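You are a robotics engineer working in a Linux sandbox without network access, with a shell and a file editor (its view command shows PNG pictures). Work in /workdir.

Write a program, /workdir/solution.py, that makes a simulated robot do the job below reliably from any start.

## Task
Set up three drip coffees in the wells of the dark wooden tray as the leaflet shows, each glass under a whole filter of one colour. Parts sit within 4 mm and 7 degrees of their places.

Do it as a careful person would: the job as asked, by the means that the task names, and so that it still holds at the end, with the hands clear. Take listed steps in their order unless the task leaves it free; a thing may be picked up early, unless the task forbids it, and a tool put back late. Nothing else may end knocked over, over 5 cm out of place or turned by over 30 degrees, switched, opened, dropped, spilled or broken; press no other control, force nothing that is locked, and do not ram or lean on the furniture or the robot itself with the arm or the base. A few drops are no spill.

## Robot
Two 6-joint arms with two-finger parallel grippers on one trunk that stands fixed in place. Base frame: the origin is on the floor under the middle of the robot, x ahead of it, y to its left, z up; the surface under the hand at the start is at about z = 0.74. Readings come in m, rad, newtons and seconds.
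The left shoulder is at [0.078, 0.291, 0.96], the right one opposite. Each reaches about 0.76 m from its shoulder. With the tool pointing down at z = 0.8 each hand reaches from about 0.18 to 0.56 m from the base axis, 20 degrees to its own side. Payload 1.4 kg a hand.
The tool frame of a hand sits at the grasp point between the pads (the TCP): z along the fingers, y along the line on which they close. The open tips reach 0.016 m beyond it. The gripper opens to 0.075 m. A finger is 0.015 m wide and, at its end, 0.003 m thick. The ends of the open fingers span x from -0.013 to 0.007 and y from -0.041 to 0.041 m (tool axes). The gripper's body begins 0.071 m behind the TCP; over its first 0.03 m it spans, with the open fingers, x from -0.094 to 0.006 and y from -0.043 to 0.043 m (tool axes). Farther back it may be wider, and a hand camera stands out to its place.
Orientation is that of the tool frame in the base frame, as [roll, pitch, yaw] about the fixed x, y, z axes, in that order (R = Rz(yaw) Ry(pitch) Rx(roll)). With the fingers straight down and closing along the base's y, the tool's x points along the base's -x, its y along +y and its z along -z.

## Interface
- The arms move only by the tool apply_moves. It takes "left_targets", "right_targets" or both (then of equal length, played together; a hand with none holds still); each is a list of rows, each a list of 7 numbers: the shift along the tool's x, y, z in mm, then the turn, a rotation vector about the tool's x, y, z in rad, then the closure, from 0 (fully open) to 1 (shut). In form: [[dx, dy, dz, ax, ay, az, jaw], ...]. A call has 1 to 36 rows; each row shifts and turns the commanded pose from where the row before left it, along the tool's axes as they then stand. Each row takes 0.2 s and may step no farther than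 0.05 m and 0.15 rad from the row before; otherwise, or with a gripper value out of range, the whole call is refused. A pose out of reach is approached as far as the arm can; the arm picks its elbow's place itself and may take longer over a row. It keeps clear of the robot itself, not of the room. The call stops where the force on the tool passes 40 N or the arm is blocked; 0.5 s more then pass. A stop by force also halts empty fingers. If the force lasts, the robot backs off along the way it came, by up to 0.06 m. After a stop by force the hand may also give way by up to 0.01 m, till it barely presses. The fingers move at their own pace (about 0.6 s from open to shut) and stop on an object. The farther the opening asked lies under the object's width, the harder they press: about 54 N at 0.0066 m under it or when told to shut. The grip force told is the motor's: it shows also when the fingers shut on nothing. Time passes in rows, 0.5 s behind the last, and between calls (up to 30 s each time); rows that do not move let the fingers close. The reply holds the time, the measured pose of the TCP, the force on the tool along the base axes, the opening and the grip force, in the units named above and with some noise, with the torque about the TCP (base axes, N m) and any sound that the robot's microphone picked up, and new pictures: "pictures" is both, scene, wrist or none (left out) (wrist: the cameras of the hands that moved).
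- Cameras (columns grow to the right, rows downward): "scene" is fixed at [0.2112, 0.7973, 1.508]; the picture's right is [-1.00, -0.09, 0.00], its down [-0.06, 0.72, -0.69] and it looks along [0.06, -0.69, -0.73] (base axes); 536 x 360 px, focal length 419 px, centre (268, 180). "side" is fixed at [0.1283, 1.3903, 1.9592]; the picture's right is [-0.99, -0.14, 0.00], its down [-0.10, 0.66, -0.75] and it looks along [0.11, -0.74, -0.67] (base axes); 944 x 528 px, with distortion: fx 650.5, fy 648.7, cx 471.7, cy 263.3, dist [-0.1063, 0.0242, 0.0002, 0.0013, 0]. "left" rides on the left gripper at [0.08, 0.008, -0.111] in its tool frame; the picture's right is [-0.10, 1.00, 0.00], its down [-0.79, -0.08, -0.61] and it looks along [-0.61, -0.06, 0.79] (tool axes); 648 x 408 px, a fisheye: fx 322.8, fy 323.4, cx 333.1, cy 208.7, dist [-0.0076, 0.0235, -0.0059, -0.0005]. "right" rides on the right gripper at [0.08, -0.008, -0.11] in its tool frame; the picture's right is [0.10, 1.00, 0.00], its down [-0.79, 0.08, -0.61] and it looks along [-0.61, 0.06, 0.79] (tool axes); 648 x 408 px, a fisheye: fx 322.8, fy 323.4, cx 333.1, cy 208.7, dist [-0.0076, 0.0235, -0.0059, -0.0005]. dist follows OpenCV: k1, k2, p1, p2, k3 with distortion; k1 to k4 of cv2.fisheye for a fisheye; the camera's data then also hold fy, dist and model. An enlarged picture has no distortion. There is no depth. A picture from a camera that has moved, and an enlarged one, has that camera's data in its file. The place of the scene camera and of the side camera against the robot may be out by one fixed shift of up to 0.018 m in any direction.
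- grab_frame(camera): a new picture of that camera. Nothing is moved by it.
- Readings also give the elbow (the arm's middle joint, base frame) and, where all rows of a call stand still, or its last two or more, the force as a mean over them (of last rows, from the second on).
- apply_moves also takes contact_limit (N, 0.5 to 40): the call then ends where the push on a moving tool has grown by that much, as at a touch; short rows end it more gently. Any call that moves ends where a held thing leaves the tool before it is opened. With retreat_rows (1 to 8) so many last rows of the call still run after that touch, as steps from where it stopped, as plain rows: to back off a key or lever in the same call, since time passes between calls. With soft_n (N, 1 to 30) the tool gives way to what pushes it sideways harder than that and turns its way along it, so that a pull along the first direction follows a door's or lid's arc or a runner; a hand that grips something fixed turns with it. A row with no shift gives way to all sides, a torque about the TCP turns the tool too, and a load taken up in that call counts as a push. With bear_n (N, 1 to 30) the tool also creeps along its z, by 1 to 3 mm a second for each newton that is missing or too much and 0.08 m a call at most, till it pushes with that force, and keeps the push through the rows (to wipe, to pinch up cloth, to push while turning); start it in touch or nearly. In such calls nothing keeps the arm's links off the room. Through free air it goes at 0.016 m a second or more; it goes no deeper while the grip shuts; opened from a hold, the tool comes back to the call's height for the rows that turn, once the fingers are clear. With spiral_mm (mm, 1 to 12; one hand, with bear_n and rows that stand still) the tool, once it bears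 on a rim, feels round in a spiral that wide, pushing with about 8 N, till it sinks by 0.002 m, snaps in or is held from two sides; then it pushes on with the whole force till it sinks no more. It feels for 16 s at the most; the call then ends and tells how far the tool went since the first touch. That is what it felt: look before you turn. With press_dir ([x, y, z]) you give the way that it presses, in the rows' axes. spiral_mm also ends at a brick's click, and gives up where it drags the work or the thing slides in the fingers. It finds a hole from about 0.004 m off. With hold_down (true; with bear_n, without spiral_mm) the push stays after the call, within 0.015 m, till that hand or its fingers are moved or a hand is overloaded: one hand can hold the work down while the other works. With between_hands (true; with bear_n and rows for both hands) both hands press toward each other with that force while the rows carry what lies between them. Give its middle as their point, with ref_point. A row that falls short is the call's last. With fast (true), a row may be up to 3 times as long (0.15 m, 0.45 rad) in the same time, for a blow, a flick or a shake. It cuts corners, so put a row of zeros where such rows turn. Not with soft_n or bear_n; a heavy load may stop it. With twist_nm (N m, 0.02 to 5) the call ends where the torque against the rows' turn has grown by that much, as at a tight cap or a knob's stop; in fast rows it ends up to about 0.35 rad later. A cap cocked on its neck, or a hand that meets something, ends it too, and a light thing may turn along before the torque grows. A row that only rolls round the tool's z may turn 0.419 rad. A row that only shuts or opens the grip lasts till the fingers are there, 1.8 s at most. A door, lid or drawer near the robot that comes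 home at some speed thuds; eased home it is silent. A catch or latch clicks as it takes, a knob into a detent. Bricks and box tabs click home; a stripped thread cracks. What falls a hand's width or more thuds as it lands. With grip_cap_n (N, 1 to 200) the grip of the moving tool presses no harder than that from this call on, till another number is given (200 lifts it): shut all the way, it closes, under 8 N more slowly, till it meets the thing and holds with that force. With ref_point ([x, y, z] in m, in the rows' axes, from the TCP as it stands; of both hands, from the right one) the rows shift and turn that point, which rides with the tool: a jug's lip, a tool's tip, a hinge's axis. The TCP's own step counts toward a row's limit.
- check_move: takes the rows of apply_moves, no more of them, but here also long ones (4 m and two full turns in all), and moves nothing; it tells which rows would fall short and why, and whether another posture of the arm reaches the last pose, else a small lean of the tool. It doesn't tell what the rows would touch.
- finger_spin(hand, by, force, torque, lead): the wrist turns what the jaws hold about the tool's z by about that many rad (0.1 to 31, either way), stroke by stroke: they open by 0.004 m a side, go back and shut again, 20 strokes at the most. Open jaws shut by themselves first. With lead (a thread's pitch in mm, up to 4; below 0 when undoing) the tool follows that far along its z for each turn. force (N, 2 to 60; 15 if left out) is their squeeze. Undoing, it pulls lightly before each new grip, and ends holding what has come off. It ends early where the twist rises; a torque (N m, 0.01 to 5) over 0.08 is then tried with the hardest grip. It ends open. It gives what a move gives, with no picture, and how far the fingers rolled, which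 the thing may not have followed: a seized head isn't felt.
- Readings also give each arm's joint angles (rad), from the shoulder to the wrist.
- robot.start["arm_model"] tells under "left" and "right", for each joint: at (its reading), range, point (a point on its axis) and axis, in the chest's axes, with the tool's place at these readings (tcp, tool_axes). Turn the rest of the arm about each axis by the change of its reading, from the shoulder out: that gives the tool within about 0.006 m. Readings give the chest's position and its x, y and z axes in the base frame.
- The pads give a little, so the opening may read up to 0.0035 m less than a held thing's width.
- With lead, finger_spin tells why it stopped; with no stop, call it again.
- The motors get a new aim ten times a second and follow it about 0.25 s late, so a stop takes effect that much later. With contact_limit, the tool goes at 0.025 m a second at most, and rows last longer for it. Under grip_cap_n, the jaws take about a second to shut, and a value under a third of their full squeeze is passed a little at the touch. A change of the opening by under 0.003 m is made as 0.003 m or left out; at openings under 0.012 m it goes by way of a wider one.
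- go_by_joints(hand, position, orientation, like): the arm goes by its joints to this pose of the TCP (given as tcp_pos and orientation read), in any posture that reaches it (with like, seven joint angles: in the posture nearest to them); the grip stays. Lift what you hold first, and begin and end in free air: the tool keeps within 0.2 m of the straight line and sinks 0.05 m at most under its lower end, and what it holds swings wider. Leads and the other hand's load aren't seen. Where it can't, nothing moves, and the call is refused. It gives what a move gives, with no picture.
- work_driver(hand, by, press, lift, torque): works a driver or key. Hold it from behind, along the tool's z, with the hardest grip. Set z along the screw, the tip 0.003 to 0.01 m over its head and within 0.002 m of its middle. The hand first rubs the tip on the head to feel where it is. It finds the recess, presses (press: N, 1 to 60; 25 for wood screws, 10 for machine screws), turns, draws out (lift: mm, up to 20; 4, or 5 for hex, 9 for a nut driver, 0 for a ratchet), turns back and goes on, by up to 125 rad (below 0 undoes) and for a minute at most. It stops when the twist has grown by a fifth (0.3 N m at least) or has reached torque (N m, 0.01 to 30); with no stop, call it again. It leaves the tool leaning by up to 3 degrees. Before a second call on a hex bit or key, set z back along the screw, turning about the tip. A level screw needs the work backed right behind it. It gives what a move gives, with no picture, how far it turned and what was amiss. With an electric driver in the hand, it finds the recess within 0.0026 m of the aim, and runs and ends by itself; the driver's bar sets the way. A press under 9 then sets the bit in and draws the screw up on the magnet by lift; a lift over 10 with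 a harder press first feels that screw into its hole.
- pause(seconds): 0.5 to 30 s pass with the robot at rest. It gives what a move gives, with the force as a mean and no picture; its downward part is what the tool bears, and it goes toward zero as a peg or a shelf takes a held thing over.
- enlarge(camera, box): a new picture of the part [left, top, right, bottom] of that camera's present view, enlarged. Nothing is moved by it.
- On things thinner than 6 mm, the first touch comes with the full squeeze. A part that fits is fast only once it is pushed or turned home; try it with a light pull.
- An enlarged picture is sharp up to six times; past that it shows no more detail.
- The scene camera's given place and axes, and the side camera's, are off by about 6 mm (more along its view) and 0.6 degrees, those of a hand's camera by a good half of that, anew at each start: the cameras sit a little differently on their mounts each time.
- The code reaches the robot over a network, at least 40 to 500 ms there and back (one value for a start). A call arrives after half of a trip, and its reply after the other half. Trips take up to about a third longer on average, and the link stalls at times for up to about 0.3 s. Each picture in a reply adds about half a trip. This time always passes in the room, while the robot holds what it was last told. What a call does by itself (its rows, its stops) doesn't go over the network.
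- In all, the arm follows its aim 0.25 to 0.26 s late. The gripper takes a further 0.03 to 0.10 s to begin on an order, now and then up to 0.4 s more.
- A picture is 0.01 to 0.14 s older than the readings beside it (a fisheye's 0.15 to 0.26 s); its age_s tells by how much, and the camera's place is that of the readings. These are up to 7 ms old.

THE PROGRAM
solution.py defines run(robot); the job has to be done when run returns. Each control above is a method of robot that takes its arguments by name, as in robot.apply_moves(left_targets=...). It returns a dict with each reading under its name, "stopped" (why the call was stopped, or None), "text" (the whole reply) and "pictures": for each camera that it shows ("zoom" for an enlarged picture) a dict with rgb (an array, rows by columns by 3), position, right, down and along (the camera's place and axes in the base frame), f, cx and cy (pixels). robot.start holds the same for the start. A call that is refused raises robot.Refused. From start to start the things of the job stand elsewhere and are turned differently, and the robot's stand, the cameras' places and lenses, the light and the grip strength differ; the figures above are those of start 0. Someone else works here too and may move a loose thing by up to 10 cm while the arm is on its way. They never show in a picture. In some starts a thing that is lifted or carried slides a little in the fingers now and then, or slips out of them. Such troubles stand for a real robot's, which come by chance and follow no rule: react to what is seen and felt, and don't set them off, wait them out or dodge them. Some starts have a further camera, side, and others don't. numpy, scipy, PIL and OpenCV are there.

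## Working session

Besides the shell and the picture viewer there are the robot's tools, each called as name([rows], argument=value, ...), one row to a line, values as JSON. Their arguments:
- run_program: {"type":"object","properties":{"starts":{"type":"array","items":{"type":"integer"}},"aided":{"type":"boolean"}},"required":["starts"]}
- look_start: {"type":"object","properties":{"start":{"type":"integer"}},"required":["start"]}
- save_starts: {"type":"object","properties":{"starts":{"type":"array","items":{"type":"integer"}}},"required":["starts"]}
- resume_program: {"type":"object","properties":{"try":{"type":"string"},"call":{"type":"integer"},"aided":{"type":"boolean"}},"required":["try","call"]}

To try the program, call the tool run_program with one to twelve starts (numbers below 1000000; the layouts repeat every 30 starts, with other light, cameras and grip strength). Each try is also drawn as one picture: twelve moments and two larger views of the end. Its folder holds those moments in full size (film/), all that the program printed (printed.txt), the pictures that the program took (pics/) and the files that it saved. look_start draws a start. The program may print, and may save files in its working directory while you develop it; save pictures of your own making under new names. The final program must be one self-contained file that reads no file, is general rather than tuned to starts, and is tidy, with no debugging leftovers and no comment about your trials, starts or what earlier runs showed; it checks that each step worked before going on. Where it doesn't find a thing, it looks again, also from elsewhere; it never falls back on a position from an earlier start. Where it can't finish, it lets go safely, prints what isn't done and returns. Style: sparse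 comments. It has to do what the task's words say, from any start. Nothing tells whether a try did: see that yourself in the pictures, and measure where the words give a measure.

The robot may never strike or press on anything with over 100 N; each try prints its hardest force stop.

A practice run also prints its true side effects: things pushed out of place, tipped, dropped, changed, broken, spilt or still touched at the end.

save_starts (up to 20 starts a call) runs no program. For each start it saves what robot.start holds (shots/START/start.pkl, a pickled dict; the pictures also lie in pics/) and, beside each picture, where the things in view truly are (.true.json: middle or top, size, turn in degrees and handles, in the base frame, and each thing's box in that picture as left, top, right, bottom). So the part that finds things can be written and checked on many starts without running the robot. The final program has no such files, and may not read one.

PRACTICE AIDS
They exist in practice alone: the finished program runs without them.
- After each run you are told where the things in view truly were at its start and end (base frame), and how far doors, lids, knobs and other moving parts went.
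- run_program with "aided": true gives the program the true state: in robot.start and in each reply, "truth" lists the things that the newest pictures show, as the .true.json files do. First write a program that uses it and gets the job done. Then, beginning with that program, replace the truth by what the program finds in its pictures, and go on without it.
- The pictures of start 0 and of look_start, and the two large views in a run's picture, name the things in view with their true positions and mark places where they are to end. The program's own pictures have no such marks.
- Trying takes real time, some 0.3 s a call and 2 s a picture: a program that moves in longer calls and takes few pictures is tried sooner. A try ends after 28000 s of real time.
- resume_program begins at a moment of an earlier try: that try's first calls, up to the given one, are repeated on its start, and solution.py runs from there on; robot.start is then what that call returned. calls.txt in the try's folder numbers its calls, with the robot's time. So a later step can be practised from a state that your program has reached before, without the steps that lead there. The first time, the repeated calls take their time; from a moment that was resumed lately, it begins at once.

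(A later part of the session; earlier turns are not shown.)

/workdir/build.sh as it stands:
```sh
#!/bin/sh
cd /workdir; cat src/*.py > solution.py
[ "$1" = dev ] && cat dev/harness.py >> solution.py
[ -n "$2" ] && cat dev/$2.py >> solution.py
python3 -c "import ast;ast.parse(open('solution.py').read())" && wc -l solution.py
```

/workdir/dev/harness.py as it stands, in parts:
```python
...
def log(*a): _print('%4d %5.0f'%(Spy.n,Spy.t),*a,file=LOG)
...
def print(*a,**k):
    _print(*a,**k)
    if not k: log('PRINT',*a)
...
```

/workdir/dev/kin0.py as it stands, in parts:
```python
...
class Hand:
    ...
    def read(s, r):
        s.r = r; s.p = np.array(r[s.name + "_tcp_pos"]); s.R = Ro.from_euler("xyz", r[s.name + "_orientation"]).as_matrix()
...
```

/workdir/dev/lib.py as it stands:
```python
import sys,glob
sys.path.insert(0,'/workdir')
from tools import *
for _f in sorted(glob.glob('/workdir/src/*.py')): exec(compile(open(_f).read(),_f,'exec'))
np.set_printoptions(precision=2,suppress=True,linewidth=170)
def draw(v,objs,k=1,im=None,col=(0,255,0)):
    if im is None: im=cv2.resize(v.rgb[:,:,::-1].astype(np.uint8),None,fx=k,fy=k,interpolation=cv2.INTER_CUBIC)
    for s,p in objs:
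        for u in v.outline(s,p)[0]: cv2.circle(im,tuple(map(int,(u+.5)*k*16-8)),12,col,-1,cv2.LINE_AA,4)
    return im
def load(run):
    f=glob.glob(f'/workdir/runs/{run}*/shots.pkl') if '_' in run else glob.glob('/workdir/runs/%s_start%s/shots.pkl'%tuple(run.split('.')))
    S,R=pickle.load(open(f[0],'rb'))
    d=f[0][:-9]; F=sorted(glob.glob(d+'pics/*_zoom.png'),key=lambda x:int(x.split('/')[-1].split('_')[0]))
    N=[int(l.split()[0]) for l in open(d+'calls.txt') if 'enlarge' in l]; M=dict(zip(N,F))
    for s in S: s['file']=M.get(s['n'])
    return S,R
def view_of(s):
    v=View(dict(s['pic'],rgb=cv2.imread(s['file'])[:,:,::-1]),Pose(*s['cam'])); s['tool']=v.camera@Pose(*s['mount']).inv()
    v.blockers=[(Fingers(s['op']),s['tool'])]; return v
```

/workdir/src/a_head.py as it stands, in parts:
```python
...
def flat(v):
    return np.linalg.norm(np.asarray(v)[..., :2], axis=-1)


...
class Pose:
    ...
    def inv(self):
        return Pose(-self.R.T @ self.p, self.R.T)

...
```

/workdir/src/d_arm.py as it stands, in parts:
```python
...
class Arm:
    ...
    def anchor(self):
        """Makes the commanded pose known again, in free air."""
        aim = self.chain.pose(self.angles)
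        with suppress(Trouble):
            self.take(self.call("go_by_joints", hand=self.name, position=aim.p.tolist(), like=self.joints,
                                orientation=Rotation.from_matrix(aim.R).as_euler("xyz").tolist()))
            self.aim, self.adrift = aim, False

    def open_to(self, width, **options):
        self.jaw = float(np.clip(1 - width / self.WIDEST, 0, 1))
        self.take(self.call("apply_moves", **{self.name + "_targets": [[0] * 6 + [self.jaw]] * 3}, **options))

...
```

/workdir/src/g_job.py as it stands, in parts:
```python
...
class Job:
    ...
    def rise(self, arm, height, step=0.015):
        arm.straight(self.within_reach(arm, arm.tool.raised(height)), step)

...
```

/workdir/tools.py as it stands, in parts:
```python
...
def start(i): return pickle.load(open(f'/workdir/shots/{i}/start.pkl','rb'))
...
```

run_program(starts=[28,51,112], aided=true)

```text
start 28: the program ran to its end; ended at 1420 s after 891 calls; force stops 0; side effects: none; picture: runs/035_start28/film.png
truly, at the start (base frame, m): coffee tray middle [0.519, 0.082, 0.749], turned -115.0 degrees; coffee glass middle [0.354, 0.324, 0.779], turned 116.0 degrees; red filter plate middle [0.463, 0.472, 0.772], turned -83.0 degrees; red filter chamber middle [0.62, -0.418, 0.768], turned -131.0 degrees; red filter press middle [0.435, -0.17, 0.756], turned -69.0 degrees; red filter lid middle [0.392, -0.275, 0.754], turned -77.0 degrees; coffee glass middle [0.5, 0.366, 0.779], turned -75.0 degrees; gold filter plate middle [0.582, 0.487, 0.772], turned -83.0 degrees; gold filter chamber middle [0.302, -0.249, 0.768], turned -84.0 degrees; gold filter press middle [0.305, 0.063, 0.756], turned -172.0 degrees; gold filter lid middle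 [0.551, -0.171, 0.754], turned 60.0 degrees; coffee glass middle [0.618, 0.376, 0.779], turned 135.0 degrees; blue filter plate middle [0.344, 0.458, 0.772], turned -83.0 degrees; blue filter chamber middle [0.484, -0.445, 0.768], turned -63.0 degrees; blue filter press middle [0.34, 0.168, 0.756], turned -8.0 degrees; blue filter lid middle [0.711, -0.304, 0.754], turned 176.0 degrees
truly, at the end (base frame, m): coffee tray middle [0.519, 0.082, 0.749], turned -115.0 degrees; coffee glass middle [0.52, 0.081, 0.79], turned 85.0 degrees; red filter plate middle [0.569, 0.187, 0.831], turned -119.0 degrees; red filter chamber middle [0.569, 0.188, 0.859], turned -47.0 degrees; red filter press middle [0.569, 0.188, 0.869], turned -31.0 degrees; red filter lid middle [0.569, 0.188, 0.895], turned -1.0 degrees; coffee glass middle [0.568, 0.186, 0.79], turned -95.0 degrees; gold filter plate middle [0.52, 0.081, 0.831], turned -129.0 degrees; gold filter chamber middle [0.52, 0.083, 0.859], turned -44.0 degrees; gold filter press middle [0.52, 0.083, 0.869], turned -143.0 degrees; gold filter lid middle [0.52, 0.083, 0.895], turned 86.0 degrees; coffee glass middle [0.47, -0.022, 0.79], turned 89.0 degrees; blue filter plate middle [0.471, -0.022, 0.831], turned -150.0 degrees; blue filter chamber middle [0.471, -0.022, 0.859], turned -5.0 degrees; blue filter press middle [0.47, -0.023, 0.869], turned -33.0 degrees; blue filter lid middle [0.471, -0.022, 0.895], turned -150.0 degrees
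The three coffees are set up.
VERDICT ok worst 2.3
calls 890 sim 1419.5 real 686

start 51: the program ran to its end; ended at 1011 s after 787 calls; force stops 0; side effects: none; picture: runs/035_start51/film.png
truly, at the start (base frame, m): coffee tray middle [0.415, -0.018, 0.749], turned 81.0 degrees; coffee glass middle [0.305, 0.218, 0.779], turned 175.0 degrees; red filter plate middle [0.507, 0.345, 0.772], turned -94.0 degrees; red filter chamber middle [0.278, -0.479, 0.768], turned 151.0 degrees; red filter press middle [0.272, -0.022, 0.756], turned 29.0 degrees; red filter lid middle [0.445, -0.295, 0.754], turned -117.0 degrees; coffee glass middle [0.478, 0.24, 0.779], turned 102.0 degrees; gold filter plate middle [0.627, 0.337, 0.772], turned -94.0 degrees; gold filter chamber middle [0.265, -0.181, 0.768], turned 98.0 degrees; gold filter press middle [0.323, -0.387, 0.756], turned 43.0 degrees; gold filter lid middle [0.489, -0.452, 0.754], turned 62.0 degrees; coffee glass middle [0.574, 0.144, 0.779], turned 164.0 degrees; blue filter plate middle [0.387, 0.354, 0.772], turned -94.0 degrees; blue filter chamber middle [0.291, -0.292, 0.768], turned 61.0 degrees; blue filter press middle [0.259, 0.065, 0.756], turned -32.0 degrees; blue filter lid middle [0.591, -0.453, 0.754], turned -137.0 degrees
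truly, at the end (base frame, m): coffee tray middle [0.415, -0.018, 0.749], turned 81.0 degrees; coffee glass middle [0.414, -0.018, 0.79], turned 152.0 degrees; red filter plate middle [0.433, 0.097, 0.831], turned -128.0 degrees; red filter chamber middle [0.432, 0.097, 0.859], turned -92.0 degrees; red filter press middle [0.433, 0.098, 0.869], turned 68.0 degrees; red filter lid middle [0.432, 0.098, 0.895], turned -71.0 degrees; coffee glass middle [0.433, 0.096, 0.79], turned 82.0 degrees; gold filter plate middle [0.415, -0.017, 0.831], turned -141.0 degrees; gold filter chamber middle [0.416, -0.017, 0.859], turned 122.0 degrees; gold filter press middle [0.416, -0.017, 0.869], turned 112.0 degrees; gold filter lid middle [0.416, -0.016, 0.895], turned 121.0 degrees; coffee glass middle [0.398, -0.133, 0.79], turned 129.0 degrees; blue filter plate middle [0.398, -0.132, 0.831], turned -156.0 degrees; blue filter chamber middle [0.398, -0.131, 0.859], turned 63.0 degrees; blue filter press middle [0.398, -0.132, 0.869], turned -78.0 degrees; blue filter lid middle [0.397, -0.131, 0.895], turned -106.0 degrees
The three coffees are set up.
VERDICT ok worst 2.6
calls 786 sim 1011.1 real 533

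start 112: the program ran to its end; ended at 1312 s after 928 calls; force stops 0; side effects: none; picture: runs/035_start112/film.png
truly, at the start (base frame, m): coffee tray middle [0.48, 0.05, 0.749], turned -90.0 degrees; coffee glass middle [0.605, 0.35, 0.779], turned -82.0 degrees; red filter plate middle [0.56, 0.453, 0.772], turned -94.0 degrees; red filter chamber middle [0.334, -0.384, 0.768], turned 7.0 degrees; red filter press middle [0.383, 0.031, 0.756], turned -177.0 degrees; red filter lid middle [0.343, -0.203, 0.754], turned 117.0 degrees; coffee glass middle [0.397, 0.33, 0.779], turned -165.0 degrees; gold filter plate middle [0.68, 0.445, 0.772], turned -94.0 degrees; gold filter chamber middle [0.453, -0.432, 0.768], turned -33.0 degrees; gold filter press middle [0.314, 0.146, 0.756], turned -114.0 degrees; gold filter lid middle [0.595, -0.083, 0.754], turned 106.0 degrees; coffee glass middle [0.619, 0.16, 0.779], turned -132.0 degrees; blue filter plate middle [0.441, 0.461, 0.772], turned -94.0 degrees; blue filter chamber middle [0.723, -0.203, 0.768], turned 117.0 degrees; blue filter press middle [0.313, -0.091, 0.756], turned 59.0 degrees; blue filter lid middle [0.574, -0.287, 0.754], turned 105.0 degrees
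truly, at the end (base frame, m): coffee tray middle [0.48, 0.05, 0.749], turned -90.0 degrees; coffee glass middle [0.48, 0.05, 0.79], turned -120.0 degrees; red filter plate middle [0.482, 0.164, 0.831], turned -134.0 degrees; red filter chamber middle [0.481, 0.164, 0.859], turned 97.0 degrees; red filter press middle [0.48, 0.164, 0.869], turned -132.0 degrees; red filter lid middle [0.481, 0.164, 0.895], turned 161.0 degrees; coffee glass middle [0.481, 0.164, 0.79], turned 173.0 degrees; gold filter plate middle [0.481, 0.05, 0.831], turned -141.0 degrees; gold filter chamber middle [0.481, 0.051, 0.859], turned 61.0 degrees; gold filter press middle [0.482, 0.051, 0.869], turned -102.0 degrees; gold filter lid middle [0.481, 0.052, 0.895], turned 90.0 degrees; coffee glass middle [0.481, -0.066, 0.79], turned -159.0 degrees; blue filter plate middle [0.481, -0.065, 0.831], turned -157.0 degrees; blue filter chamber middle [0.48, -0.065, 0.859], turned 172.0 degrees; blue filter press middle [0.481, -0.064, 0.869], turned 37.0 degrees; blue filter lid middle [0.481, -0.064, 0.895], turned 133.0 degrees
Trouble: the right arm stopped: stopped in row 11 (right hand): the held thing left the tool; the commanded pose is now the measured one
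Trouble: the gold chamber has left the fingers
The three coffees are set up.
VERDICT ok worst 2.2
calls 927 sim 1311.3 real 663
```

```bash
cd /workdir/dev; python3 - <<'E'
from lib import *
import re
for d in ['013_start51','020_start112','025_start28','033_start234','035_start112','032_start229','032_start230','020_start105','020_start110','025_start24']:
    L=open(f'../runs/{d}/log.txt').read().split('\n'); n=[int(l.split()[0]) for l in L if 'STOPPED' in l and 'left the tool' in l][0]
    pk=[l for l in L if 'PICK' in l and int(l.split()[0])<n][-1]; kind=pk.split()[4]
    try: S,_=pickle.load(open(f'../runs/{d}/shots.pkl','rb'))
    except Exception as e: print(d,'no shots'); continue
    b=[s for s in S if s['n']<n and s['truth']][-1] if any(s['truth'] for s in S) else None
    if not b: print(d,'no truth'); continue
    tool=Pose(*b['cam'])@Pose(*b['mount']).inv()
    t0=min([t for t in b['truth'] if t['name'].split()[-1]==kind],key=lambda t:flat(np.array(t['centre'])-tool.p))
    out=[]
    for s in S:
        if s['n']>n:
            c=[t for t in s['truth'] if t['name']==t0['name'] and flat(np.array(t['centre'])-t0['centre'])<.12]
            if c:
                t=min(c,key=lambda t:flat(np.array(t['centre'])-t0['centre'])); v=(tuple(t['centre']),t['tilt'])
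                if not out or out[-1][1]!=v: out.append((s['n'],v))
    C=open(f'../runs/{d}/calls.txt').read().split('\n')
    print(d,n,kind,pk.split()[5:8],t0['centre'],'->',out[:2],'|',[c[:90] for c in C if c.split() and c.split()[0]==str(n)])
E
```

```text
013_start51 123 glass ['left', 'tilt', '0.3'] [0.305, 0.218, 0.779] -> [] | ['123 189.6 s apply_moves']
020_start112 224 glass ['left', 'tilt', '0.5'] [0.619, 0.16, 0.779] -> [] | ['224 324.3 s apply_moves']
025_start28 77 glass ['left', 'tilt', '0.4'] [0.354, 0.324, 0.779] -> [] | ['77 162.4 s apply_moves']
033_start234 433 plate ['left', 'tilt', '0.6'] [0.405, 0.461, 0.772] -> [(447, ((0.404, 0.456, 0.772), 0))] | ['433 656.4 s apply_moves']
035_start112 380 chamber ['right', 'tilt', '0.5'] [0.453, -0.432, 0.768] -> [(393, ((0.467, -0.328, 0.768), 0))] | ['380 541.5 s apply_moves']
032_start229 569 chamber ['right', 'tilt', '0.2'] [0.252, -0.347, 0.768] -> [(582, ((0.212, -0.371, 0.768), 0))] | ['569 704.5 s apply_moves']
032_start230 501 chamber ['right', 'tilt', '0.7'] [0.423, -0.326, 0.768] -> [(514, ((0.417, -0.358, 0.768), 0))] | ['501 597.8 s apply_moves']
020_start105 647 chamber ['left', 'tilt', '0.3'] [0.463, 0.174, 0.768] -> [(661, ((0.459, 0.198, 0.768), 0)), (698, ((0.45, 0.06, 0.899), 0))] | ['647 775.9 s apply_moves']
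020_start110 284 plate ['left', 'tilt', '0.5'] [0.414, 0.415, 0.772] -> [(292, ((0.411, 0.417, 0.772), 0))] | ['284 382.0 s apply_moves']
025_start24 514 chamber ['left', 'tilt', '0.6'] [0.438, -0.191, 0.768] -> [(528, ((0.482, -0.198, 0.768), 0))] | ['514 616.7 s apply_moves']
```

```bash
cd /workdir; sed -n '72,84p' runs/025_start28/calls.txt; cat > solution.py <<'E'
def run(robot):
    print(robot.start["text"][:900])
    print(list(robot.start))
    for k in range(2):
        r = robot.grab_frame(camera="left")
        print(r["left_opening"] if "left_opening" in r else None, [(t["centre"], t["tilt"]) for t in r.get("truth", []) if "glass" in t["name"]])
        r = robot.pause(seconds=1)
        print(r["left_opening"], r["left_gripper_force"])
    r = robot.grab_frame(camera="scene")
    print([(t["centre"], t["tilt"]) for t in r.get("truth", []) if "glass" in t["name"]])
E
```

```text
72 151.8 s apply_moves
73 154.4 s apply_moves
74 155.9 s apply_moves
75 157.3 s pause
76 157.7 s enlarge
77 162.4 s apply_moves
78 163.9 s apply_moves
79 165.6 s apply_moves
80 166.7 s go_by_joints
81 169.0 s apply_moves
82 170.5 s pause
83 170.8 s enlarge
84 172.5 s apply_moves
```

resume_program(try="025_start28", call=77, aided=true)

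```text
start 28: the program ran to its end; ended at 168 s after 5 calls; force stops 0; side effects: none; picture: runs/036_start28/film.png
truly, at the start (base frame, m): coffee tray middle [0.519, 0.082, 0.749], turned -115.0 degrees; coffee glass middle [0.354, 0.324, 0.779], turned 116.0 degrees; red filter plate middle [0.463, 0.472, 0.772], turned -83.0 degrees; red filter chamber middle [0.62, -0.418, 0.768], turned -131.0 degrees; red filter press middle [0.435, -0.17, 0.756], turned -69.0 degrees; red filter lid middle [0.392, -0.275, 0.754], turned -77.0 degrees; coffee glass middle [0.5, 0.366, 0.779], turned -75.0 degrees; gold filter plate middle [0.582, 0.487, 0.772], turned -83.0 degrees; gold filter chamber middle [0.302, -0.249, 0.768], turned -84.0 degrees; gold filter press middle [0.305, 0.063, 0.756], turned -172.0 degrees; gold filter lid middle [0.551, -0.171, 0.754], turned 60.0 degrees; coffee glass middle [0.618, 0.376, 0.779], turned 135.0 degrees; blue filter plate middle [0.344, 0.458, 0.772], turned -83.0 degrees; blue filter chamber middle [0.484, -0.445, 0.768], turned -63.0 degrees; blue filter press middle [0.34, 0.168, 0.756], turned -8.0 degrees; blue filter lid middle [0.711, -0.304, 0.754], turned 176.0 degrees
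truly, at the end (base frame, m): coffee tray middle [0.519, 0.082, 0.749], turned -115.0 degrees; coffee glass middle [0.395, 0.123, 0.769], turned 155.0 degrees; red filter plate middle [0.463, 0.472, 0.772], turned -83.0 degrees; red filter chamber middle [0.62, -0.418, 0.768], turned -131.0 degrees; red filter press middle [0.435, -0.17, 0.756], turned -69.0 degrees; red filter lid middle [0.392, -0.275, 0.754], turned -77.0 degrees; coffee glass middle [0.5, 0.366, 0.779], turned -75.0 degrees; gold filter plate middle [0.582, 0.487, 0.772], turned -83.0 degrees; gold filter chamber middle [0.302, -0.249, 0.768], turned -84.0 degrees; gold filter press middle [0.305, 0.063, 0.756], turned -172.0 degrees; gold filter lid middle [0.551, -0.171, 0.754], turned 60.0 degrees; coffee glass middle [0.618, 0.376, 0.779], turned 135.0 degrees; blue filter plate middle [0.344, 0.458, 0.772], turned -83.0 degrees; blue filter chamber middle [0.484, -0.445, 0.768], turned -63.0 degrees; blue filter press middle [0.34, 0.168, 0.756], turned -8.0 degrees; blue filter lid middle [0.711, -0.304, 0.754], turned 176.0 degrees
time_s: 162.4
left_tcp_pos: [0.463, 0.1578, 0.8627]
left_orientation: [3.095, 0.347, 2.756]
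left_wrist_force: [1.0, -0.7, -0.5]
left_moment: [0.03, 0.01, 0.0]
left_opening: 0.0324
left_gripper_force: 0.0
left_joint angles: [0.356, 0.513, 0.0, 1.648, 0.632, 1.609, -0.028]
left_elbow: [0.1998, 0.248, 1.19]
right_tcp_pos: [0.285, -0.5839, 0.9995]
right_orientation: [3.124, 0.108, 2.145]
right_wrist_force: [0.3, -0.9, 0.4]
right_moment: [-0.01, 0.02, 0.01]
right_opening: 0.075
right_gripper_force: 0.0
right_joint angles: [-0.915, 0.435, 0.0, 1.203, 1.395, 1.562, 0.082]
right_elbow: [0.14, -0.404, 1.1991]
left joints allow a turn about the tool's z of: [2.094, -2.094]
chest position: [0.0001, -0.0, 0.9601]
chest axes: [[1.0, 0.0, 0.0], [0.0, 1.0, 0.0], [0.0, 0.0, 1.0]]
stopped in row 11 (left hand): the held thing left the tool; the commanded pose is now the measured one
['stopped', 'text', 'time_s', 'left_tcp_pos', 'left_orientation', 'left_wrist_force', 'left_moment', 'left_opening', 'left_gripper_force', 'left_joint angles', 'left_elbow', 'right_tcp_pos', 'right_orientation', 'right_wrist_force', 'right_moment', 'right_opening', 'right_gripper_force', 'right_joint angles', 'right_elbow', "left joints allow a turn about the tool's z of", 'chest position', 'chest axes', 'stopped in row 11 (left hand)', 'truth', 'pictures', 'arm_model']
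None [([0.395, 0.123, 0.769], 86), ([0.5, 0.366, 0.779], 0), ([0.618, 0.376, 0.779], 0)]
0.0 1.4
None [([0.395, 0.123, 0.769], 86), ([0.5, 0.366, 0.779], 0), ([0.618, 0.376, 0.779], 0)]
0.0 0.9
[([0.395, 0.123, 0.769], 86), ([0.5, 0.366, 0.779], 0), ([0.618, 0.376, 0.779], 0)]
```

```bash
cd /workdir; grep -n -B3 -A1 "picked" runs/025_start28/log.txt | head -8 | cut -c1-120; cat > /tmp/exp.py <<'E'
import numpy as np
from scipy.spatial.transform import Rotation
CAP=@CAP@
def run(robot):
    s=robot.start; R=Rotation.from_euler("xyz",s["left_orientation"]).as_matrix(); p=np.array(s["left_tcp_pos"])
    print(p,s["left_opening"],s["left_gripper_force"])
    if CAP: r=robot.apply_moves(left_targets=[[0]*6+[1.0]]*3,grip_cap_n=CAP); print(r["left_opening"],r["left_gripper_force"])
    up=np.array([0,0,.868-p[2]]); go=np.array([.5-p[0],.11-p[1],0])
    rows=[[*map(float,R.T@up/2*1e3),0,0,0,1.0]]*2+[[*map(float,R.T@go/11*1e3),0,0,0,1.0]]*11
    r=robot.apply_moves(left_targets=rows); print(r["stopped"],r["left_tcp_pos"],r["left_opening"],r["left_gripper_force"])
    r=robot.grab_frame(camera="scene")
    print([(t["centre"], t["tilt"]) for t in r.get("truth", []) if "glass" in t["name"]])
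E
sed 's/@CAP@/0/' /tmp/exp.py > solution.py
```

```text
115-  65   143   look 31 l f816 cgl
116-  72   152   lower True 7 off [-0.1  0.4  0.5] turn [0.0 0.1 0.0] spare 271 F [-1.0 -0.7  1.6]
117-  76   157      grip q0.57 [25.4  0.2 70.3] lean 1.9 axis [-22.5  -0.1]
118:  76   157  picked True open 60.8
119-  77   162 STOPPED stopped in row 11 (left hand): the held thing left the tool; the commanded pose is now the measur
--
361- 213   450   look 70 l f818 cgl
362- 227   467   lower True 14 off [-0.6 -0.3 -1.9] turn [-0.1  0.1 -0.1] spare 128 F [ 2.9  0.4 -1.5]
```

resume_program(try="025_start28", call=76, aided=true)

```text
start 28: the program ran to its end; ended at 163 s after 2 calls; force stops 0; side effects: none; picture: runs/037_start28/film.png
truly, at the start (base frame, m): coffee tray middle [0.519, 0.082, 0.749], turned -115.0 degrees; coffee glass middle [0.354, 0.324, 0.779], turned 116.0 degrees; red filter plate middle [0.463, 0.472, 0.772], turned -83.0 degrees; red filter chamber middle [0.62, -0.418, 0.768], turned -131.0 degrees; red filter press middle [0.435, -0.17, 0.756], turned -69.0 degrees; red filter lid middle [0.392, -0.275, 0.754], turned -77.0 degrees; coffee glass middle [0.5, 0.366, 0.779], turned -75.0 degrees; gold filter plate middle [0.582, 0.487, 0.772], turned -83.0 degrees; gold filter chamber middle [0.302, -0.249, 0.768], turned -84.0 degrees; gold filter press middle [0.305, 0.063, 0.756], turned -172.0 degrees; gold filter lid middle [0.551, -0.171, 0.754], turned 60.0 degrees; coffee glass middle [0.618, 0.376, 0.779], turned 135.0 degrees; blue filter plate middle [0.344, 0.458, 0.772], turned -83.0 degrees; blue filter chamber middle [0.484, -0.445, 0.768], turned -63.0 degrees; blue filter press middle [0.34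, 0.168, 0.756], turned -8.0 degrees; blue filter lid middle [0.711, -0.304, 0.754], turned 176.0 degrees
truly, at the end (base frame, m): coffee tray middle [0.519, 0.082, 0.749], turned -115.0 degrees; coffee glass middle [0.43, 0.312, 0.769], turned 169.0 degrees; red filter plate middle [0.463, 0.472, 0.772], turned -83.0 degrees; red filter chamber middle [0.62, -0.418, 0.768], turned -131.0 degrees; red filter press middle [0.435, -0.17, 0.756], turned -69.0 degrees; red filter lid middle [0.392, -0.275, 0.754], turned -77.0 degrees; coffee glass middle [0.5, 0.366, 0.779], turned -75.0 degrees; gold filter plate middle [0.582, 0.487, 0.772], turned -83.0 degrees; gold filter chamber middle [0.302, -0.249, 0.768], turned -84.0 degrees; gold filter press middle [0.305, 0.063, 0.756], turned -172.0 degrees; gold filter lid middle [0.551, -0.171, 0.754], turned 60.0 degrees; coffee glass middle [0.618, 0.376, 0.779], turned 135.0 degrees; blue filter plate middle [0.344, 0.458, 0.772], turned -83.0 degrees; blue filter chamber middle [0.484, -0.445, 0.768], turned -63.0 degrees; blue filter press middle [0.34, 0.168, 0.756], turned -8.0 degrees; blue filter lid middle [0.711, -0.304, 0.754], turned 176.0 degrees
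[0.3421 0.3237 0.8255] 0.0608 16.9
stopped in row 10 (left hand): the held thing left the tool; the commanded pose is now the measured one [0.4587, 0.1777, 0.881] 0.034 0.0
[([0.43, 0.312, 0.769], 86), ([0.5, 0.366, 0.779], 0), ([0.618, 0.376, 0.779], 0)]
```

```bash
cd /workdir; sed 's/@CAP@/200/' /tmp/exp.py > solution.py
```

```text
(no output)
```

resume_program(try="025_start28", call=76, aided=true)

```text
start 28: the program ran to its end; ended at 164 s after 3 calls; force stops 0; side effects: none; picture: runs/038_start28/film.png
truly, at the start (base frame, m): coffee tray middle [0.519, 0.082, 0.749], turned -115.0 degrees; coffee glass middle [0.354, 0.324, 0.779], turned 116.0 degrees; red filter plate middle [0.463, 0.472, 0.772], turned -83.0 degrees; red filter chamber middle [0.62, -0.418, 0.768], turned -131.0 degrees; red filter press middle [0.435, -0.17, 0.756], turned -69.0 degrees; red filter lid middle [0.392, -0.275, 0.754], turned -77.0 degrees; coffee glass middle [0.5, 0.366, 0.779], turned -75.0 degrees; gold filter plate middle [0.582, 0.487, 0.772], turned -83.0 degrees; gold filter chamber middle [0.302, -0.249, 0.768], turned -84.0 degrees; gold filter press middle [0.305, 0.063, 0.756], turned -172.0 degrees; gold filter lid middle [0.551, -0.171, 0.754], turned 60.0 degrees; coffee glass middle [0.618, 0.376, 0.779], turned 135.0 degrees; blue filter plate middle [0.344, 0.458, 0.772], turned -83.0 degrees; blue filter chamber middle [0.484, -0.445, 0.768], turned -63.0 degrees; blue filter press middle [0.34, 0.168, 0.756], turned -8.0 degrees; blue filter lid middle [0.711, -0.304, 0.754], turned 176.0 degrees
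truly, at the end (base frame, m): coffee tray middle [0.519, 0.082, 0.749], turned -115.0 degrees; coffee glass middle [0.422, 0.123, 0.769], turned 171.0 degrees; red filter plate middle [0.463, 0.472, 0.772], turned -83.0 degrees; red filter chamber middle [0.62, -0.418, 0.768], turned -131.0 degrees; red filter press middle [0.435, -0.17, 0.756], turned -69.0 degrees; red filter lid middle [0.392, -0.275, 0.754], turned -77.0 degrees; coffee glass middle [0.5, 0.366, 0.779], turned -75.0 degrees; gold filter plate middle [0.582, 0.487, 0.772], turned -83.0 degrees; gold filter chamber middle [0.302, -0.249, 0.768], turned -84.0 degrees; gold filter press middle [0.305, 0.063, 0.756], turned -172.0 degrees; gold filter lid middle [0.551, -0.171, 0.754], turned 60.0 degrees; coffee glass middle [0.618, 0.376, 0.779], turned 135.0 degrees; blue filter plate middle [0.344, 0.458, 0.772], turned -83.0 degrees; blue filter chamber middle [0.484, -0.445, 0.768], turned -63.0 degrees; blue filter press middle [0.34, 0.168, 0.756], turned -8.0 degrees; blue filter lid middle [0.711, -0.304, 0.754], turned 176.0 degrees
[0.3422 0.3237 0.8255] 0.0608 16.8
0.0602 54.1
stopped in row 10 (left hand): the held thing left the tool; the commanded pose is now the measured one [0.4573, 0.1777, 0.8815] 0.0 43.3
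[([0.422, 0.123, 0.769], 86), ([0.5, 0.366, 0.779], 0), ([0.618, 0.376, 0.779], 0)]
```

```bash
cd /workdir; sed 's/@CAP@/20/; s/\[1.0\]/[J]/; s/,1.0\]/,J]/g; s/^CAP=/J=1-.0565\/.075; CAP=/' /tmp/exp.py > solution.py; grep -n "J" solution.py | cut -c1-150
```

```text
3:J=1-.0565/.075; CAP=20
7:    if CAP: r=robot.apply_moves(left_targets=[[0]*6+[J]]*3,grip_cap_n=CAP); print(r["left_opening"],r["left_gripper_force"])
9:    rows=[[*map(float,R.T@up/2*1e3),0,0,0,J]]*2+[[*map(float,R.T@go/11*1e3),0,0,0,J]]*11
```

resume_program(try="025_start28", call=76, aided=true)

```text
start 28: the program ran to its end; ended at 164 s after 3 calls; force stops 0; side effects: none; picture: runs/039_start28/film.png
truly, at the start (base frame, m): coffee tray middle [0.519, 0.082, 0.749], turned -115.0 degrees; coffee glass middle [0.354, 0.324, 0.779], turned 116.0 degrees; red filter plate middle [0.463, 0.472, 0.772], turned -83.0 degrees; red filter chamber middle [0.62, -0.418, 0.768], turned -131.0 degrees; red filter press middle [0.435, -0.17, 0.756], turned -69.0 degrees; red filter lid middle [0.392, -0.275, 0.754], turned -77.0 degrees; coffee glass middle [0.5, 0.366, 0.779], turned -75.0 degrees; gold filter plate middle [0.582, 0.487, 0.772], turned -83.0 degrees; gold filter chamber middle [0.302, -0.249, 0.768], turned -84.0 degrees; gold filter press middle [0.305, 0.063, 0.756], turned -172.0 degrees; gold filter lid middle [0.551, -0.171, 0.754], turned 60.0 degrees; coffee glass middle [0.618, 0.376, 0.779], turned 135.0 degrees; blue filter plate middle [0.344, 0.458, 0.772], turned -83.0 degrees; blue filter chamber middle [0.484, -0.445, 0.768], turned -63.0 degrees; blue filter press middle [0.34, 0.168, 0.756], turned -8.0 degrees; blue filter lid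 middle [0.711, -0.304, 0.754], turned 176.0 degrees
truly, at the end (base frame, m): coffee tray middle [0.519, 0.082, 0.749], turned -115.0 degrees; coffee glass middle [0.422, 0.141, 0.769], turned 171.0 degrees; red filter plate middle [0.463, 0.472, 0.772], turned -83.0 degrees; red filter chamber middle [0.62, -0.418, 0.768], turned -131.0 degrees; red filter press middle [0.435, -0.17, 0.756], turned -69.0 degrees; red filter lid middle [0.392, -0.275, 0.754], turned -77.0 degrees; coffee glass middle [0.5, 0.366, 0.779], turned -75.0 degrees; gold filter plate middle [0.582, 0.487, 0.772], turned -83.0 degrees; gold filter chamber middle [0.302, -0.249, 0.768], turned -84.0 degrees; gold filter press middle [0.305, 0.063, 0.756], turned -172.0 degrees; gold filter lid middle [0.551, -0.171, 0.754], turned 60.0 degrees; coffee glass middle [0.618, 0.376, 0.779], turned 135.0 degrees; blue filter plate middle [0.344, 0.458, 0.772], turned -83.0 degrees; blue filter chamber middle [0.484, -0.445, 0.768], turned -63.0 degrees; blue filter press middle [0.34, 0.168, 0.756], turned -8.0 degrees; blue filter lid middle [0.711, -0.304, 0.754], turned 176.0 degrees
[0.3422 0.3237 0.8255] 0.0608 16.8
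0.0608 16.8
stopped in row 10 (left hand): the held thing left the tool; the commanded pose is now the measured one [0.4544, 0.1816, 0.8821] 0.0576 0.1
[([0.422, 0.141, 0.769], 86), ([0.5, 0.366, 0.779], 0), ([0.618, 0.376, 0.779], 0)]
```

```bash
cd /workdir; sed 's/@CAP@/0/; s/go\/11/go\/30/; s/\]\]\*11/]]*30/' /tmp/exp.py > solution.py; grep -n "rows=" solution.py | cut -c1-150
```

```text
9:    rows=[[*map(float,R.T@up/2*1e3),0,0,0,1.0]]*2+[[*map(float,R.T@go/30*1e3),0,0,0,1.0]]*30
```

resume_program(try="025_start28", call=76, aided=true)

```text
start 28: the program ran to its end; ended at 164 s after 2 calls; force stops 0; side effects: none; picture: runs/040_start28/film.png
truly, at the start (base frame, m): coffee tray middle [0.519, 0.082, 0.749], turned -115.0 degrees; coffee glass middle [0.354, 0.324, 0.779], turned 116.0 degrees; red filter plate middle [0.463, 0.472, 0.772], turned -83.0 degrees; red filter chamber middle [0.62, -0.418, 0.768], turned -131.0 degrees; red filter press middle [0.435, -0.17, 0.756], turned -69.0 degrees; red filter lid middle [0.392, -0.275, 0.754], turned -77.0 degrees; coffee glass middle [0.5, 0.366, 0.779], turned -75.0 degrees; gold filter plate middle [0.582, 0.487, 0.772], turned -83.0 degrees; gold filter chamber middle [0.302, -0.249, 0.768], turned -84.0 degrees; gold filter press middle [0.305, 0.063, 0.756], turned -172.0 degrees; gold filter lid middle [0.551, -0.171, 0.754], turned 60.0 degrees; coffee glass middle [0.618, 0.376, 0.779], turned 135.0 degrees; blue filter plate middle [0.344, 0.458, 0.772], turned -83.0 degrees; blue filter chamber middle [0.484, -0.445, 0.768], turned -63.0 degrees; blue filter press middle [0.34, 0.168, 0.756], turned -8.0 degrees; blue filter lid middle [0.711, -0.304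, 0.754], turned 176.0 degrees
truly, at the end (base frame, m): coffee tray middle [0.519, 0.082, 0.749], turned -115.0 degrees; coffee glass middle [0.405, 0.317, 0.769], turned -178.0 degrees; red filter plate middle [0.463, 0.472, 0.772], turned -83.0 degrees; red filter chamber middle [0.62, -0.418, 0.768], turned -131.0 degrees; red filter press middle [0.435, -0.17, 0.756], turned -69.0 degrees; red filter lid middle [0.392, -0.275, 0.754], turned -77.0 degrees; coffee glass middle [0.5, 0.366, 0.779], turned -75.0 degrees; gold filter plate middle [0.582, 0.487, 0.772], turned -83.0 degrees; gold filter chamber middle [0.302, -0.249, 0.768], turned -84.0 degrees; gold filter press middle [0.305, 0.063, 0.756], turned -172.0 degrees; gold filter lid middle [0.551, -0.171, 0.754], turned 60.0 degrees; coffee glass middle [0.618, 0.376, 0.779], turned 135.0 degrees; blue filter plate middle [0.344, 0.458, 0.772], turned -83.0 degrees; blue filter chamber middle [0.484, -0.445, 0.768], turned -63.0 degrees; blue filter press middle [0.34, 0.168, 0.756], turned -8.0 degrees; blue filter lid middle [0.711, -0.304, 0.754], turned 176.0 degrees
[0.3422 0.3237 0.8255] 0.0608 16.8
stopped in row 18 (left hand): the held thing left the tool; the commanded pose is now the measured one [0.4287, 0.2175, 0.8788] 0.0428 0.0
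[([0.405, 0.317, 0.769], 86), ([0.5, 0.366, 0.779], 0), ([0.618, 0.376, 0.779], 0)]
```

```bash
cd /workdir; sed 's/@CAP@/6/; s/\[1.0\]/[J]/; s/,1.0\]/,J]/g; s/^CAP=/J=1-.0585\/.075; CAP=/; s/go\/11/go\/30/; s/\]\]\*11/]]*30/' /tmp/exp.py > solution.py
```

```text
(no output)
```

resume_program(try="025_start28", call=76, aided=true)

```text
start 28: the program ran to its end; ended at 166 s after 3 calls; force stops 0; side effects: none; picture: runs/041_start28/film.png
truly, at the start (base frame, m): coffee tray middle [0.519, 0.082, 0.749], turned -115.0 degrees; coffee glass middle [0.354, 0.324, 0.779], turned 116.0 degrees; red filter plate middle [0.463, 0.472, 0.772], turned -83.0 degrees; red filter chamber middle [0.62, -0.418, 0.768], turned -131.0 degrees; red filter press middle [0.435, -0.17, 0.756], turned -69.0 degrees; red filter lid middle [0.392, -0.275, 0.754], turned -77.0 degrees; coffee glass middle [0.5, 0.366, 0.779], turned -75.0 degrees; gold filter plate middle [0.582, 0.487, 0.772], turned -83.0 degrees; gold filter chamber middle [0.302, -0.249, 0.768], turned -84.0 degrees; gold filter press middle [0.305, 0.063, 0.756], turned -172.0 degrees; gold filter lid middle [0.551, -0.171, 0.754], turned 60.0 degrees; coffee glass middle [0.618, 0.376, 0.779], turned 135.0 degrees; blue filter plate middle [0.344, 0.458, 0.772], turned -83.0 degrees; blue filter chamber middle [0.484, -0.445, 0.768], turned -63.0 degrees; blue filter press middle [0.34, 0.168, 0.756], turned -8.0 degrees; blue filter lid middle [0.711, -0.304, 0.754], turned 176.0 degrees
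truly, at the end (base frame, m): coffee tray middle [0.519, 0.082, 0.749], turned -115.0 degrees; coffee glass middle [0.416, 0.159, 0.769], turned 174.0 degrees; red filter plate middle [0.463, 0.472, 0.772], turned -83.0 degrees; red filter chamber middle [0.62, -0.418, 0.768], turned -131.0 degrees; red filter press middle [0.435, -0.17, 0.756], turned -69.0 degrees; red filter lid middle [0.392, -0.275, 0.754], turned -77.0 degrees; coffee glass middle [0.5, 0.366, 0.779], turned -75.0 degrees; gold filter plate middle [0.582, 0.487, 0.772], turned -83.0 degrees; gold filter chamber middle [0.302, -0.249, 0.768], turned -84.0 degrees; gold filter press middle [0.305, 0.063, 0.756], turned -172.0 degrees; gold filter lid middle [0.551, -0.171, 0.754], turned 60.0 degrees; coffee glass middle [0.618, 0.376, 0.779], turned 135.0 degrees; blue filter plate middle [0.344, 0.458, 0.772], turned -83.0 degrees; blue filter chamber middle [0.484, -0.445, 0.768], turned -63.0 degrees; blue filter press middle [0.34, 0.168, 0.756], turned -8.0 degrees; blue filter lid middle [0.711, -0.304, 0.754], turned 176.0 degrees
[0.3422 0.3237 0.8255] 0.0608 16.8
0.0608 6.9
stopped in row 21 (left hand): the held thing left the tool; the commanded pose is now the measured one [0.4449, 0.1972, 0.8808] 0.0596 0.0
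[([0.416, 0.159, 0.769], 86), ([0.5, 0.366, 0.779], 0), ([0.618, 0.376, 0.779], 0)]
```

```bash
cd /workdir; cat > dev/x_resume.py <<'E'

# ---- practice only: go on from a moment at which a glass has slipped
_tasks=Job.tasks
def tasks(J):
    T=_tasks(J); return T if T and T[0][0].kind=='glass' else []
Job.tasks=tasks
_survey=Job.survey
def survey(J):
    at=J.arms[0].tool.p.copy()
    for a in J.arms:
        a.open_to(.075); a.anchor()
    J.rise(J.arms[0],.035)
    hunt=J.hunt; J.hunt=lambda ps:hunt([p for p in ps if p.kind!='glass']); _survey(J); del J.hunt
    for p in J.world.parts:
        if p.kind=='glass' and not p.sure: p.standing=False; p.last_seen=at
Job.survey=survey
_run2=run
def run(robot):
    robot.start['pictures']=dict(robot.start['pictures'] or {})
    for c in ('left','right'): robot.start['pictures'][c]=robot.grab_frame(camera=c)['pictures'][c]
    _run2(robot)
E
./build.sh dev x_resume; cat runs/038_start28/calls.txt | tail -4
```

```text
1892 solution.py
76 157.7 s enlarge
77 159.4 s apply_moves
78 162.8 s apply_moves
79 163.2 s grab_frame
```

resume_program(try="025_start28", call=77, aided=true)

```text
start 28: the program ran to its end; ended at 664 s after 300 calls; force stops 0; side effects: none; picture: runs/042_start28/film.png
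truly, at the start (base frame, m): coffee tray middle [0.519, 0.082, 0.749], turned -115.0 degrees; coffee glass middle [0.354, 0.324, 0.779], turned 116.0 degrees; red filter plate middle [0.463, 0.472, 0.772], turned -83.0 degrees; red filter chamber middle [0.62, -0.418, 0.768], turned -131.0 degrees; red filter press middle [0.435, -0.17, 0.756], turned -69.0 degrees; red filter lid middle [0.392, -0.275, 0.754], turned -77.0 degrees; coffee glass middle [0.5, 0.366, 0.779], turned -75.0 degrees; gold filter plate middle [0.582, 0.487, 0.772], turned -83.0 degrees; gold filter chamber middle [0.302, -0.249, 0.768], turned -84.0 degrees; gold filter press middle [0.305, 0.063, 0.756], turned -172.0 degrees; gold filter lid middle [0.551, -0.171, 0.754], turned 60.0 degrees; coffee glass middle [0.618, 0.376, 0.779], turned 135.0 degrees; blue filter plate middle [0.344, 0.458, 0.772], turned -83.0 degrees; blue filter chamber middle [0.484, -0.445, 0.768], turned -63.0 degrees; blue filter press middle [0.34, 0.168, 0.756], turned -8.0 degrees; blue filter lid middle [0.711, -0.304, 0.754], turned 176.0 degrees
truly, at the end (base frame, m): coffee tray middle [0.519, 0.082, 0.749], turned -115.0 degrees; coffee glass middle [0.471, -0.022, 0.79], turned 95.0 degrees; red filter plate middle [0.463, 0.472, 0.772], turned -83.0 degrees; red filter chamber middle [0.62, -0.418, 0.768], turned -131.0 degrees; red filter press middle [0.435, -0.17, 0.756], turned -69.0 degrees; red filter lid middle [0.392, -0.275, 0.754], turned -77.0 degrees; coffee glass middle [0.519, 0.081, 0.79], turned -109.0 degrees; gold filter plate middle [0.582, 0.487, 0.772], turned -83.0 degrees; gold filter chamber middle [0.302, -0.249, 0.768], turned -84.0 degrees; gold filter press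 middle [0.305, 0.063, 0.756], turned -172.0 degrees; gold filter lid middle [0.551, -0.171, 0.754], turned 60.0 degrees; coffee glass middle [0.567, 0.186, 0.79], turned 110.0 degrees; blue filter plate middle [0.344, 0.458, 0.772], turned -83.0 degrees; blue filter chamber middle [0.484, -0.445, 0.768], turned -63.0 degrees; blue filter press middle [0.34, 0.168, 0.756], turned -8.0 degrees; blue filter lid middle [0.711, -0.304, 0.754], turned 176.0 degrees
Not in place: red plate, gold plate, blue plate, red chamber, gold chamber, blue chamber, red press, gold press, blue press, red lid, gold lid, blue lid
VERDICT ['red plate d304 t0 z0.764', 'red chamber d606 t0 z0.740', 'red press d380 t0 z0.740', 'red lid d494 t0 z0.740'] worst 606.5
calls 297 sim 663.5 real 294
```

resume_program(try="037_start28", call=77, aided=true)

```text
start 28: the program ran to its end; ended at 704 s after 311 calls; force stops 0; side effects: none; picture: runs/043_start28/film.png
truly, at the start (base frame, m): coffee tray middle [0.519, 0.082, 0.749], turned -115.0 degrees; coffee glass middle [0.354, 0.324, 0.779], turned 116.0 degrees; red filter plate middle [0.463, 0.472, 0.772], turned -83.0 degrees; red filter chamber middle [0.62, -0.418, 0.768], turned -131.0 degrees; red filter press middle [0.435, -0.17, 0.756], turned -69.0 degrees; red filter lid middle [0.392, -0.275, 0.754], turned -77.0 degrees; coffee glass middle [0.5, 0.366, 0.779], turned -75.0 degrees; gold filter plate middle [0.582, 0.487, 0.772], turned -83.0 degrees; gold filter chamber middle [0.302, -0.249, 0.768], turned -84.0 degrees; gold filter press middle [0.305, 0.063, 0.756], turned -172.0 degrees; gold filter lid middle [0.551, -0.171, 0.754], turned 60.0 degrees; coffee glass middle [0.618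, 0.376, 0.779], turned 135.0 degrees; blue filter plate middle [0.344, 0.458, 0.772], turned -83.0 degrees; blue filter chamber middle [0.484, -0.445, 0.768], turned -63.0 degrees; blue filter press middle [0.34, 0.168, 0.756], turned -8.0 degrees; blue filter lid middle [0.711, -0.304, 0.754], turned 176.0 degrees
truly, at the end (base frame, m): coffee tray middle [0.519, 0.082, 0.749], turned -115.0 degrees; coffee glass middle [0.472, -0.022, 0.79], turned -75.0 degrees; red filter plate middle [0.463, 0.472, 0.772], turned -83.0 degrees; red filter chamber middle [0.62, -0.418, 0.768], turned -131.0 degrees; red filter press middle [0.435, -0.17, 0.756], turned -69.0 degrees; red filter lid middle [0.392, -0.275, 0.754], turned -77.0 degrees; coffee glass middle [0.52, 0.082, 0.79], turned -120.0 degrees; gold filter plate middle [0.582, 0.487, 0.772], turned -83.0 degrees; gold filter chamber middle [0.302, -0.249, 0.768], turned -84.0 degrees; gold filter press middle [0.305, 0.063, 0.756], turned -172.0 degrees; gold filter lid middle [0.551, -0.171, 0.754], turned 60.0 degrees; coffee glass middle [0.568, 0.186, 0.79], turned 110.0 degrees; blue filter plate middle [0.344, 0.458, 0.772], turned -83.0 degrees; blue filter chamber middle [0.484, -0.445, 0.768], turned -63.0 degrees; blue filter press middle [0.34, 0.168, 0.756], turned -8.0 degrees; blue filter lid middle [0.711, -0.304, 0.754], turned 176.0 degrees
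Not in place: red plate, gold plate, blue plate, red chamber, gold chamber, blue chamber, red press, gold press, blue press, red lid, gold lid, blue lid
VERDICT ['red plate d304 t0 z0.764', 'red chamber d606 t0 z0.740', 'red press d380 t0 z0.740', 'red lid d494 t0 z0.740'] worst 606.5
calls 308 sim 702.8 real 326
```

resume_program(try="039_start28", call=78, aided=true)

```text
start 28: the program ran to its end; ended at 659 s after 289 calls; force stops 0; side effects: none; picture: runs/044_start28/film.png
truly, at the start (base frame, m): coffee tray middle [0.519, 0.082, 0.749], turned -115.0 degrees; coffee glass middle [0.354, 0.324, 0.779], turned 116.0 degrees; red filter plate middle [0.463, 0.472, 0.772], turned -83.0 degrees; red filter chamber middle [0.62, -0.418, 0.768], turned -131.0 degrees; red filter press middle [0.435, -0.17, 0.756], turned -69.0 degrees; red filter lid middle [0.392, -0.275, 0.754], turned -77.0 degrees; coffee glass middle [0.5, 0.366, 0.779], turned -75.0 degrees; gold filter plate middle [0.582, 0.487, 0.772], turned -83.0 degrees; gold filter chamber middle [0.302, -0.249, 0.768], turned -84.0 degrees; gold filter press middle [0.305, 0.063, 0.756], turned -172.0 degrees; gold filter lid middle [0.551, -0.171, 0.754], turned 60.0 degrees; coffee glass middle [0.618, 0.376, 0.779], turned 135.0 degrees; blue filter plate middle [0.344, 0.458, 0.772], turned -83.0 degrees; blue filter chamber middle [0.484, -0.445, 0.768], turned -63.0 degrees; blue filter press middle [0.34, 0.168, 0.756], turned -8.0 degrees; blue filter lid middle [0.711, -0.304, 0.754], turned 176.0 degrees
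truly, at the end (base frame, m): coffee tray middle [0.519, 0.082, 0.749], turned -115.0 degrees; coffee glass middle [0.472, -0.024, 0.79], turned 136.0 degrees; red filter plate middle [0.463, 0.472, 0.772], turned -83.0 degrees; red filter chamber middle [0.62, -0.418, 0.768], turned -131.0 degrees; red filter press middle [0.435, -0.17, 0.756], turned -69.0 degrees; red filter lid middle [0.392, -0.275, 0.754], turned -77.0 degrees; coffee glass middle [0.519, 0.081, 0.79], turned -109.0 degrees; gold filter plate middle [0.582, 0.487, 0.772], turned -83.0 degrees; gold filter chamber middle [0.302, -0.249, 0.768], turned -84.0 degrees; gold filter press middle [0.305, 0.063, 0.756], turned -172.0 degrees; gold filter lid middle [0.551, -0.171, 0.754], turned 60.0 degrees; coffee glass middle [0.566, 0.186, 0.79], turned 110.0 degrees; blue filter plate middle [0.344, 0.458, 0.772], turned -83.0 degrees; blue filter chamber middle [0.484, -0.445, 0.768], turned -63.0 degrees; blue filter press middle [0.34, 0.168, 0.756], turned -8.0 degrees; blue filter lid middle [0.711, -0.304, 0.754], turned 176.0 degrees
Not in place: red plate, gold plate, blue plate, red chamber, gold chamber, blue chamber, red press, gold press, blue press, red lid, gold lid, blue lid
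VERDICT ['red plate d304 t0 z0.764', 'red chamber d606 t0 z0.740', 'red press d380 t0 z0.740', 'red lid d494 t0 z0.740'] worst 606.5
calls 286 sim 658.6 real 323
```

resume_program(try="020_start112", call=224, aided=true)

```text
start 112: the program ran to its end; ended at 735 s after 265 calls; force stops 0; side effects: none; picture: runs/045_start112/film.png
truly, at the start (base frame, m): coffee tray middle [0.48, 0.05, 0.749], turned -90.0 degrees; coffee glass middle [0.605, 0.35, 0.779], turned -82.0 degrees; red filter plate middle [0.56, 0.453, 0.772], turned -94.0 degrees; red filter chamber middle [0.334, -0.384, 0.768], turned 7.0 degrees; red filter press middle [0.383, 0.031, 0.756], turned -177.0 degrees; red filter lid middle [0.343, -0.203, 0.754], turned 117.0 degrees; coffee glass middle [0.397, 0.33, 0.779], turned -165.0 degrees; gold filter plate middle [0.68, 0.445, 0.772], turned -94.0 degrees; gold filter chamber middle [0.453, -0.432, 0.768], turned -33.0 degrees; gold filter press middle [0.314, 0.146, 0.756], turned -114.0 degrees; gold filter lid middle [0.595, -0.083, 0.754], turned 106.0 degrees; coffee glass middle [0.619, 0.16, 0.779], turned -132.0 degrees; blue filter plate middle [0.441, 0.461, 0.772], turned -94.0 degrees; blue filter chamber middle [0.723, -0.203, 0.768], turned 117.0 degrees; blue filter press middle [0.313, -0.091, 0.756], turned 59.0 degrees; blue filter lid middle [0.574, -0.287, 0.754], turned 105.0 degrees
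truly, at the end (base frame, m): coffee tray middle [0.48, 0.05, 0.749], turned -90.0 degrees; coffee glass middle [0.48, 0.05, 0.79], turned -120.0 degrees; red filter plate middle [0.56, 0.453, 0.772], turned -94.0 degrees; red filter chamber middle [0.334, -0.384, 0.768], turned 7.0 degrees; red filter press middle [0.383, 0.031, 0.756], turned -177.0 degrees; red filter lid middle [0.343, -0.203, 0.754], turned 117.0 degrees; coffee glass middle [0.48, 0.166, 0.79], turned 172.0 degrees; gold filter plate middle [0.68, 0.445, 0.772], turned -94.0 degrees; gold filter chamber middle [0.453, -0.432, 0.768], turned -33.0 degrees; gold filter press middle [0.314, 0.146, 0.756], turned -114.0 degrees; gold filter lid middle [0.595, -0.083, 0.754], turned 106.0 degrees; coffee glass middle [0.48, -0.064, 0.79], turned -162.0 degrees; blue filter plate middle [0.441, 0.461, 0.772], turned -94.0 degrees; blue filter chamber middle [0.723, -0.203, 0.768], turned 117.0 degrees; blue filter press middle [0.313, -0.091, 0.756], turned 59.0 degrees; blue filter lid middle [0.574, -0.287, 0.754], turned 105.0 degrees
Not in place: red plate, gold plate, blue plate, red chamber, gold chamber, blue chamber, red press, gold press, blue press, red lid, gold lid, blue lid
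VERDICT ['red plate d299 t0 z0.764', 'red chamber d568 t0 z0.740', 'red press d165 t0 z0.740', 'red lid d393 t0 z0.740'] worst 568.1
calls 262 sim 734.4 real 270
```

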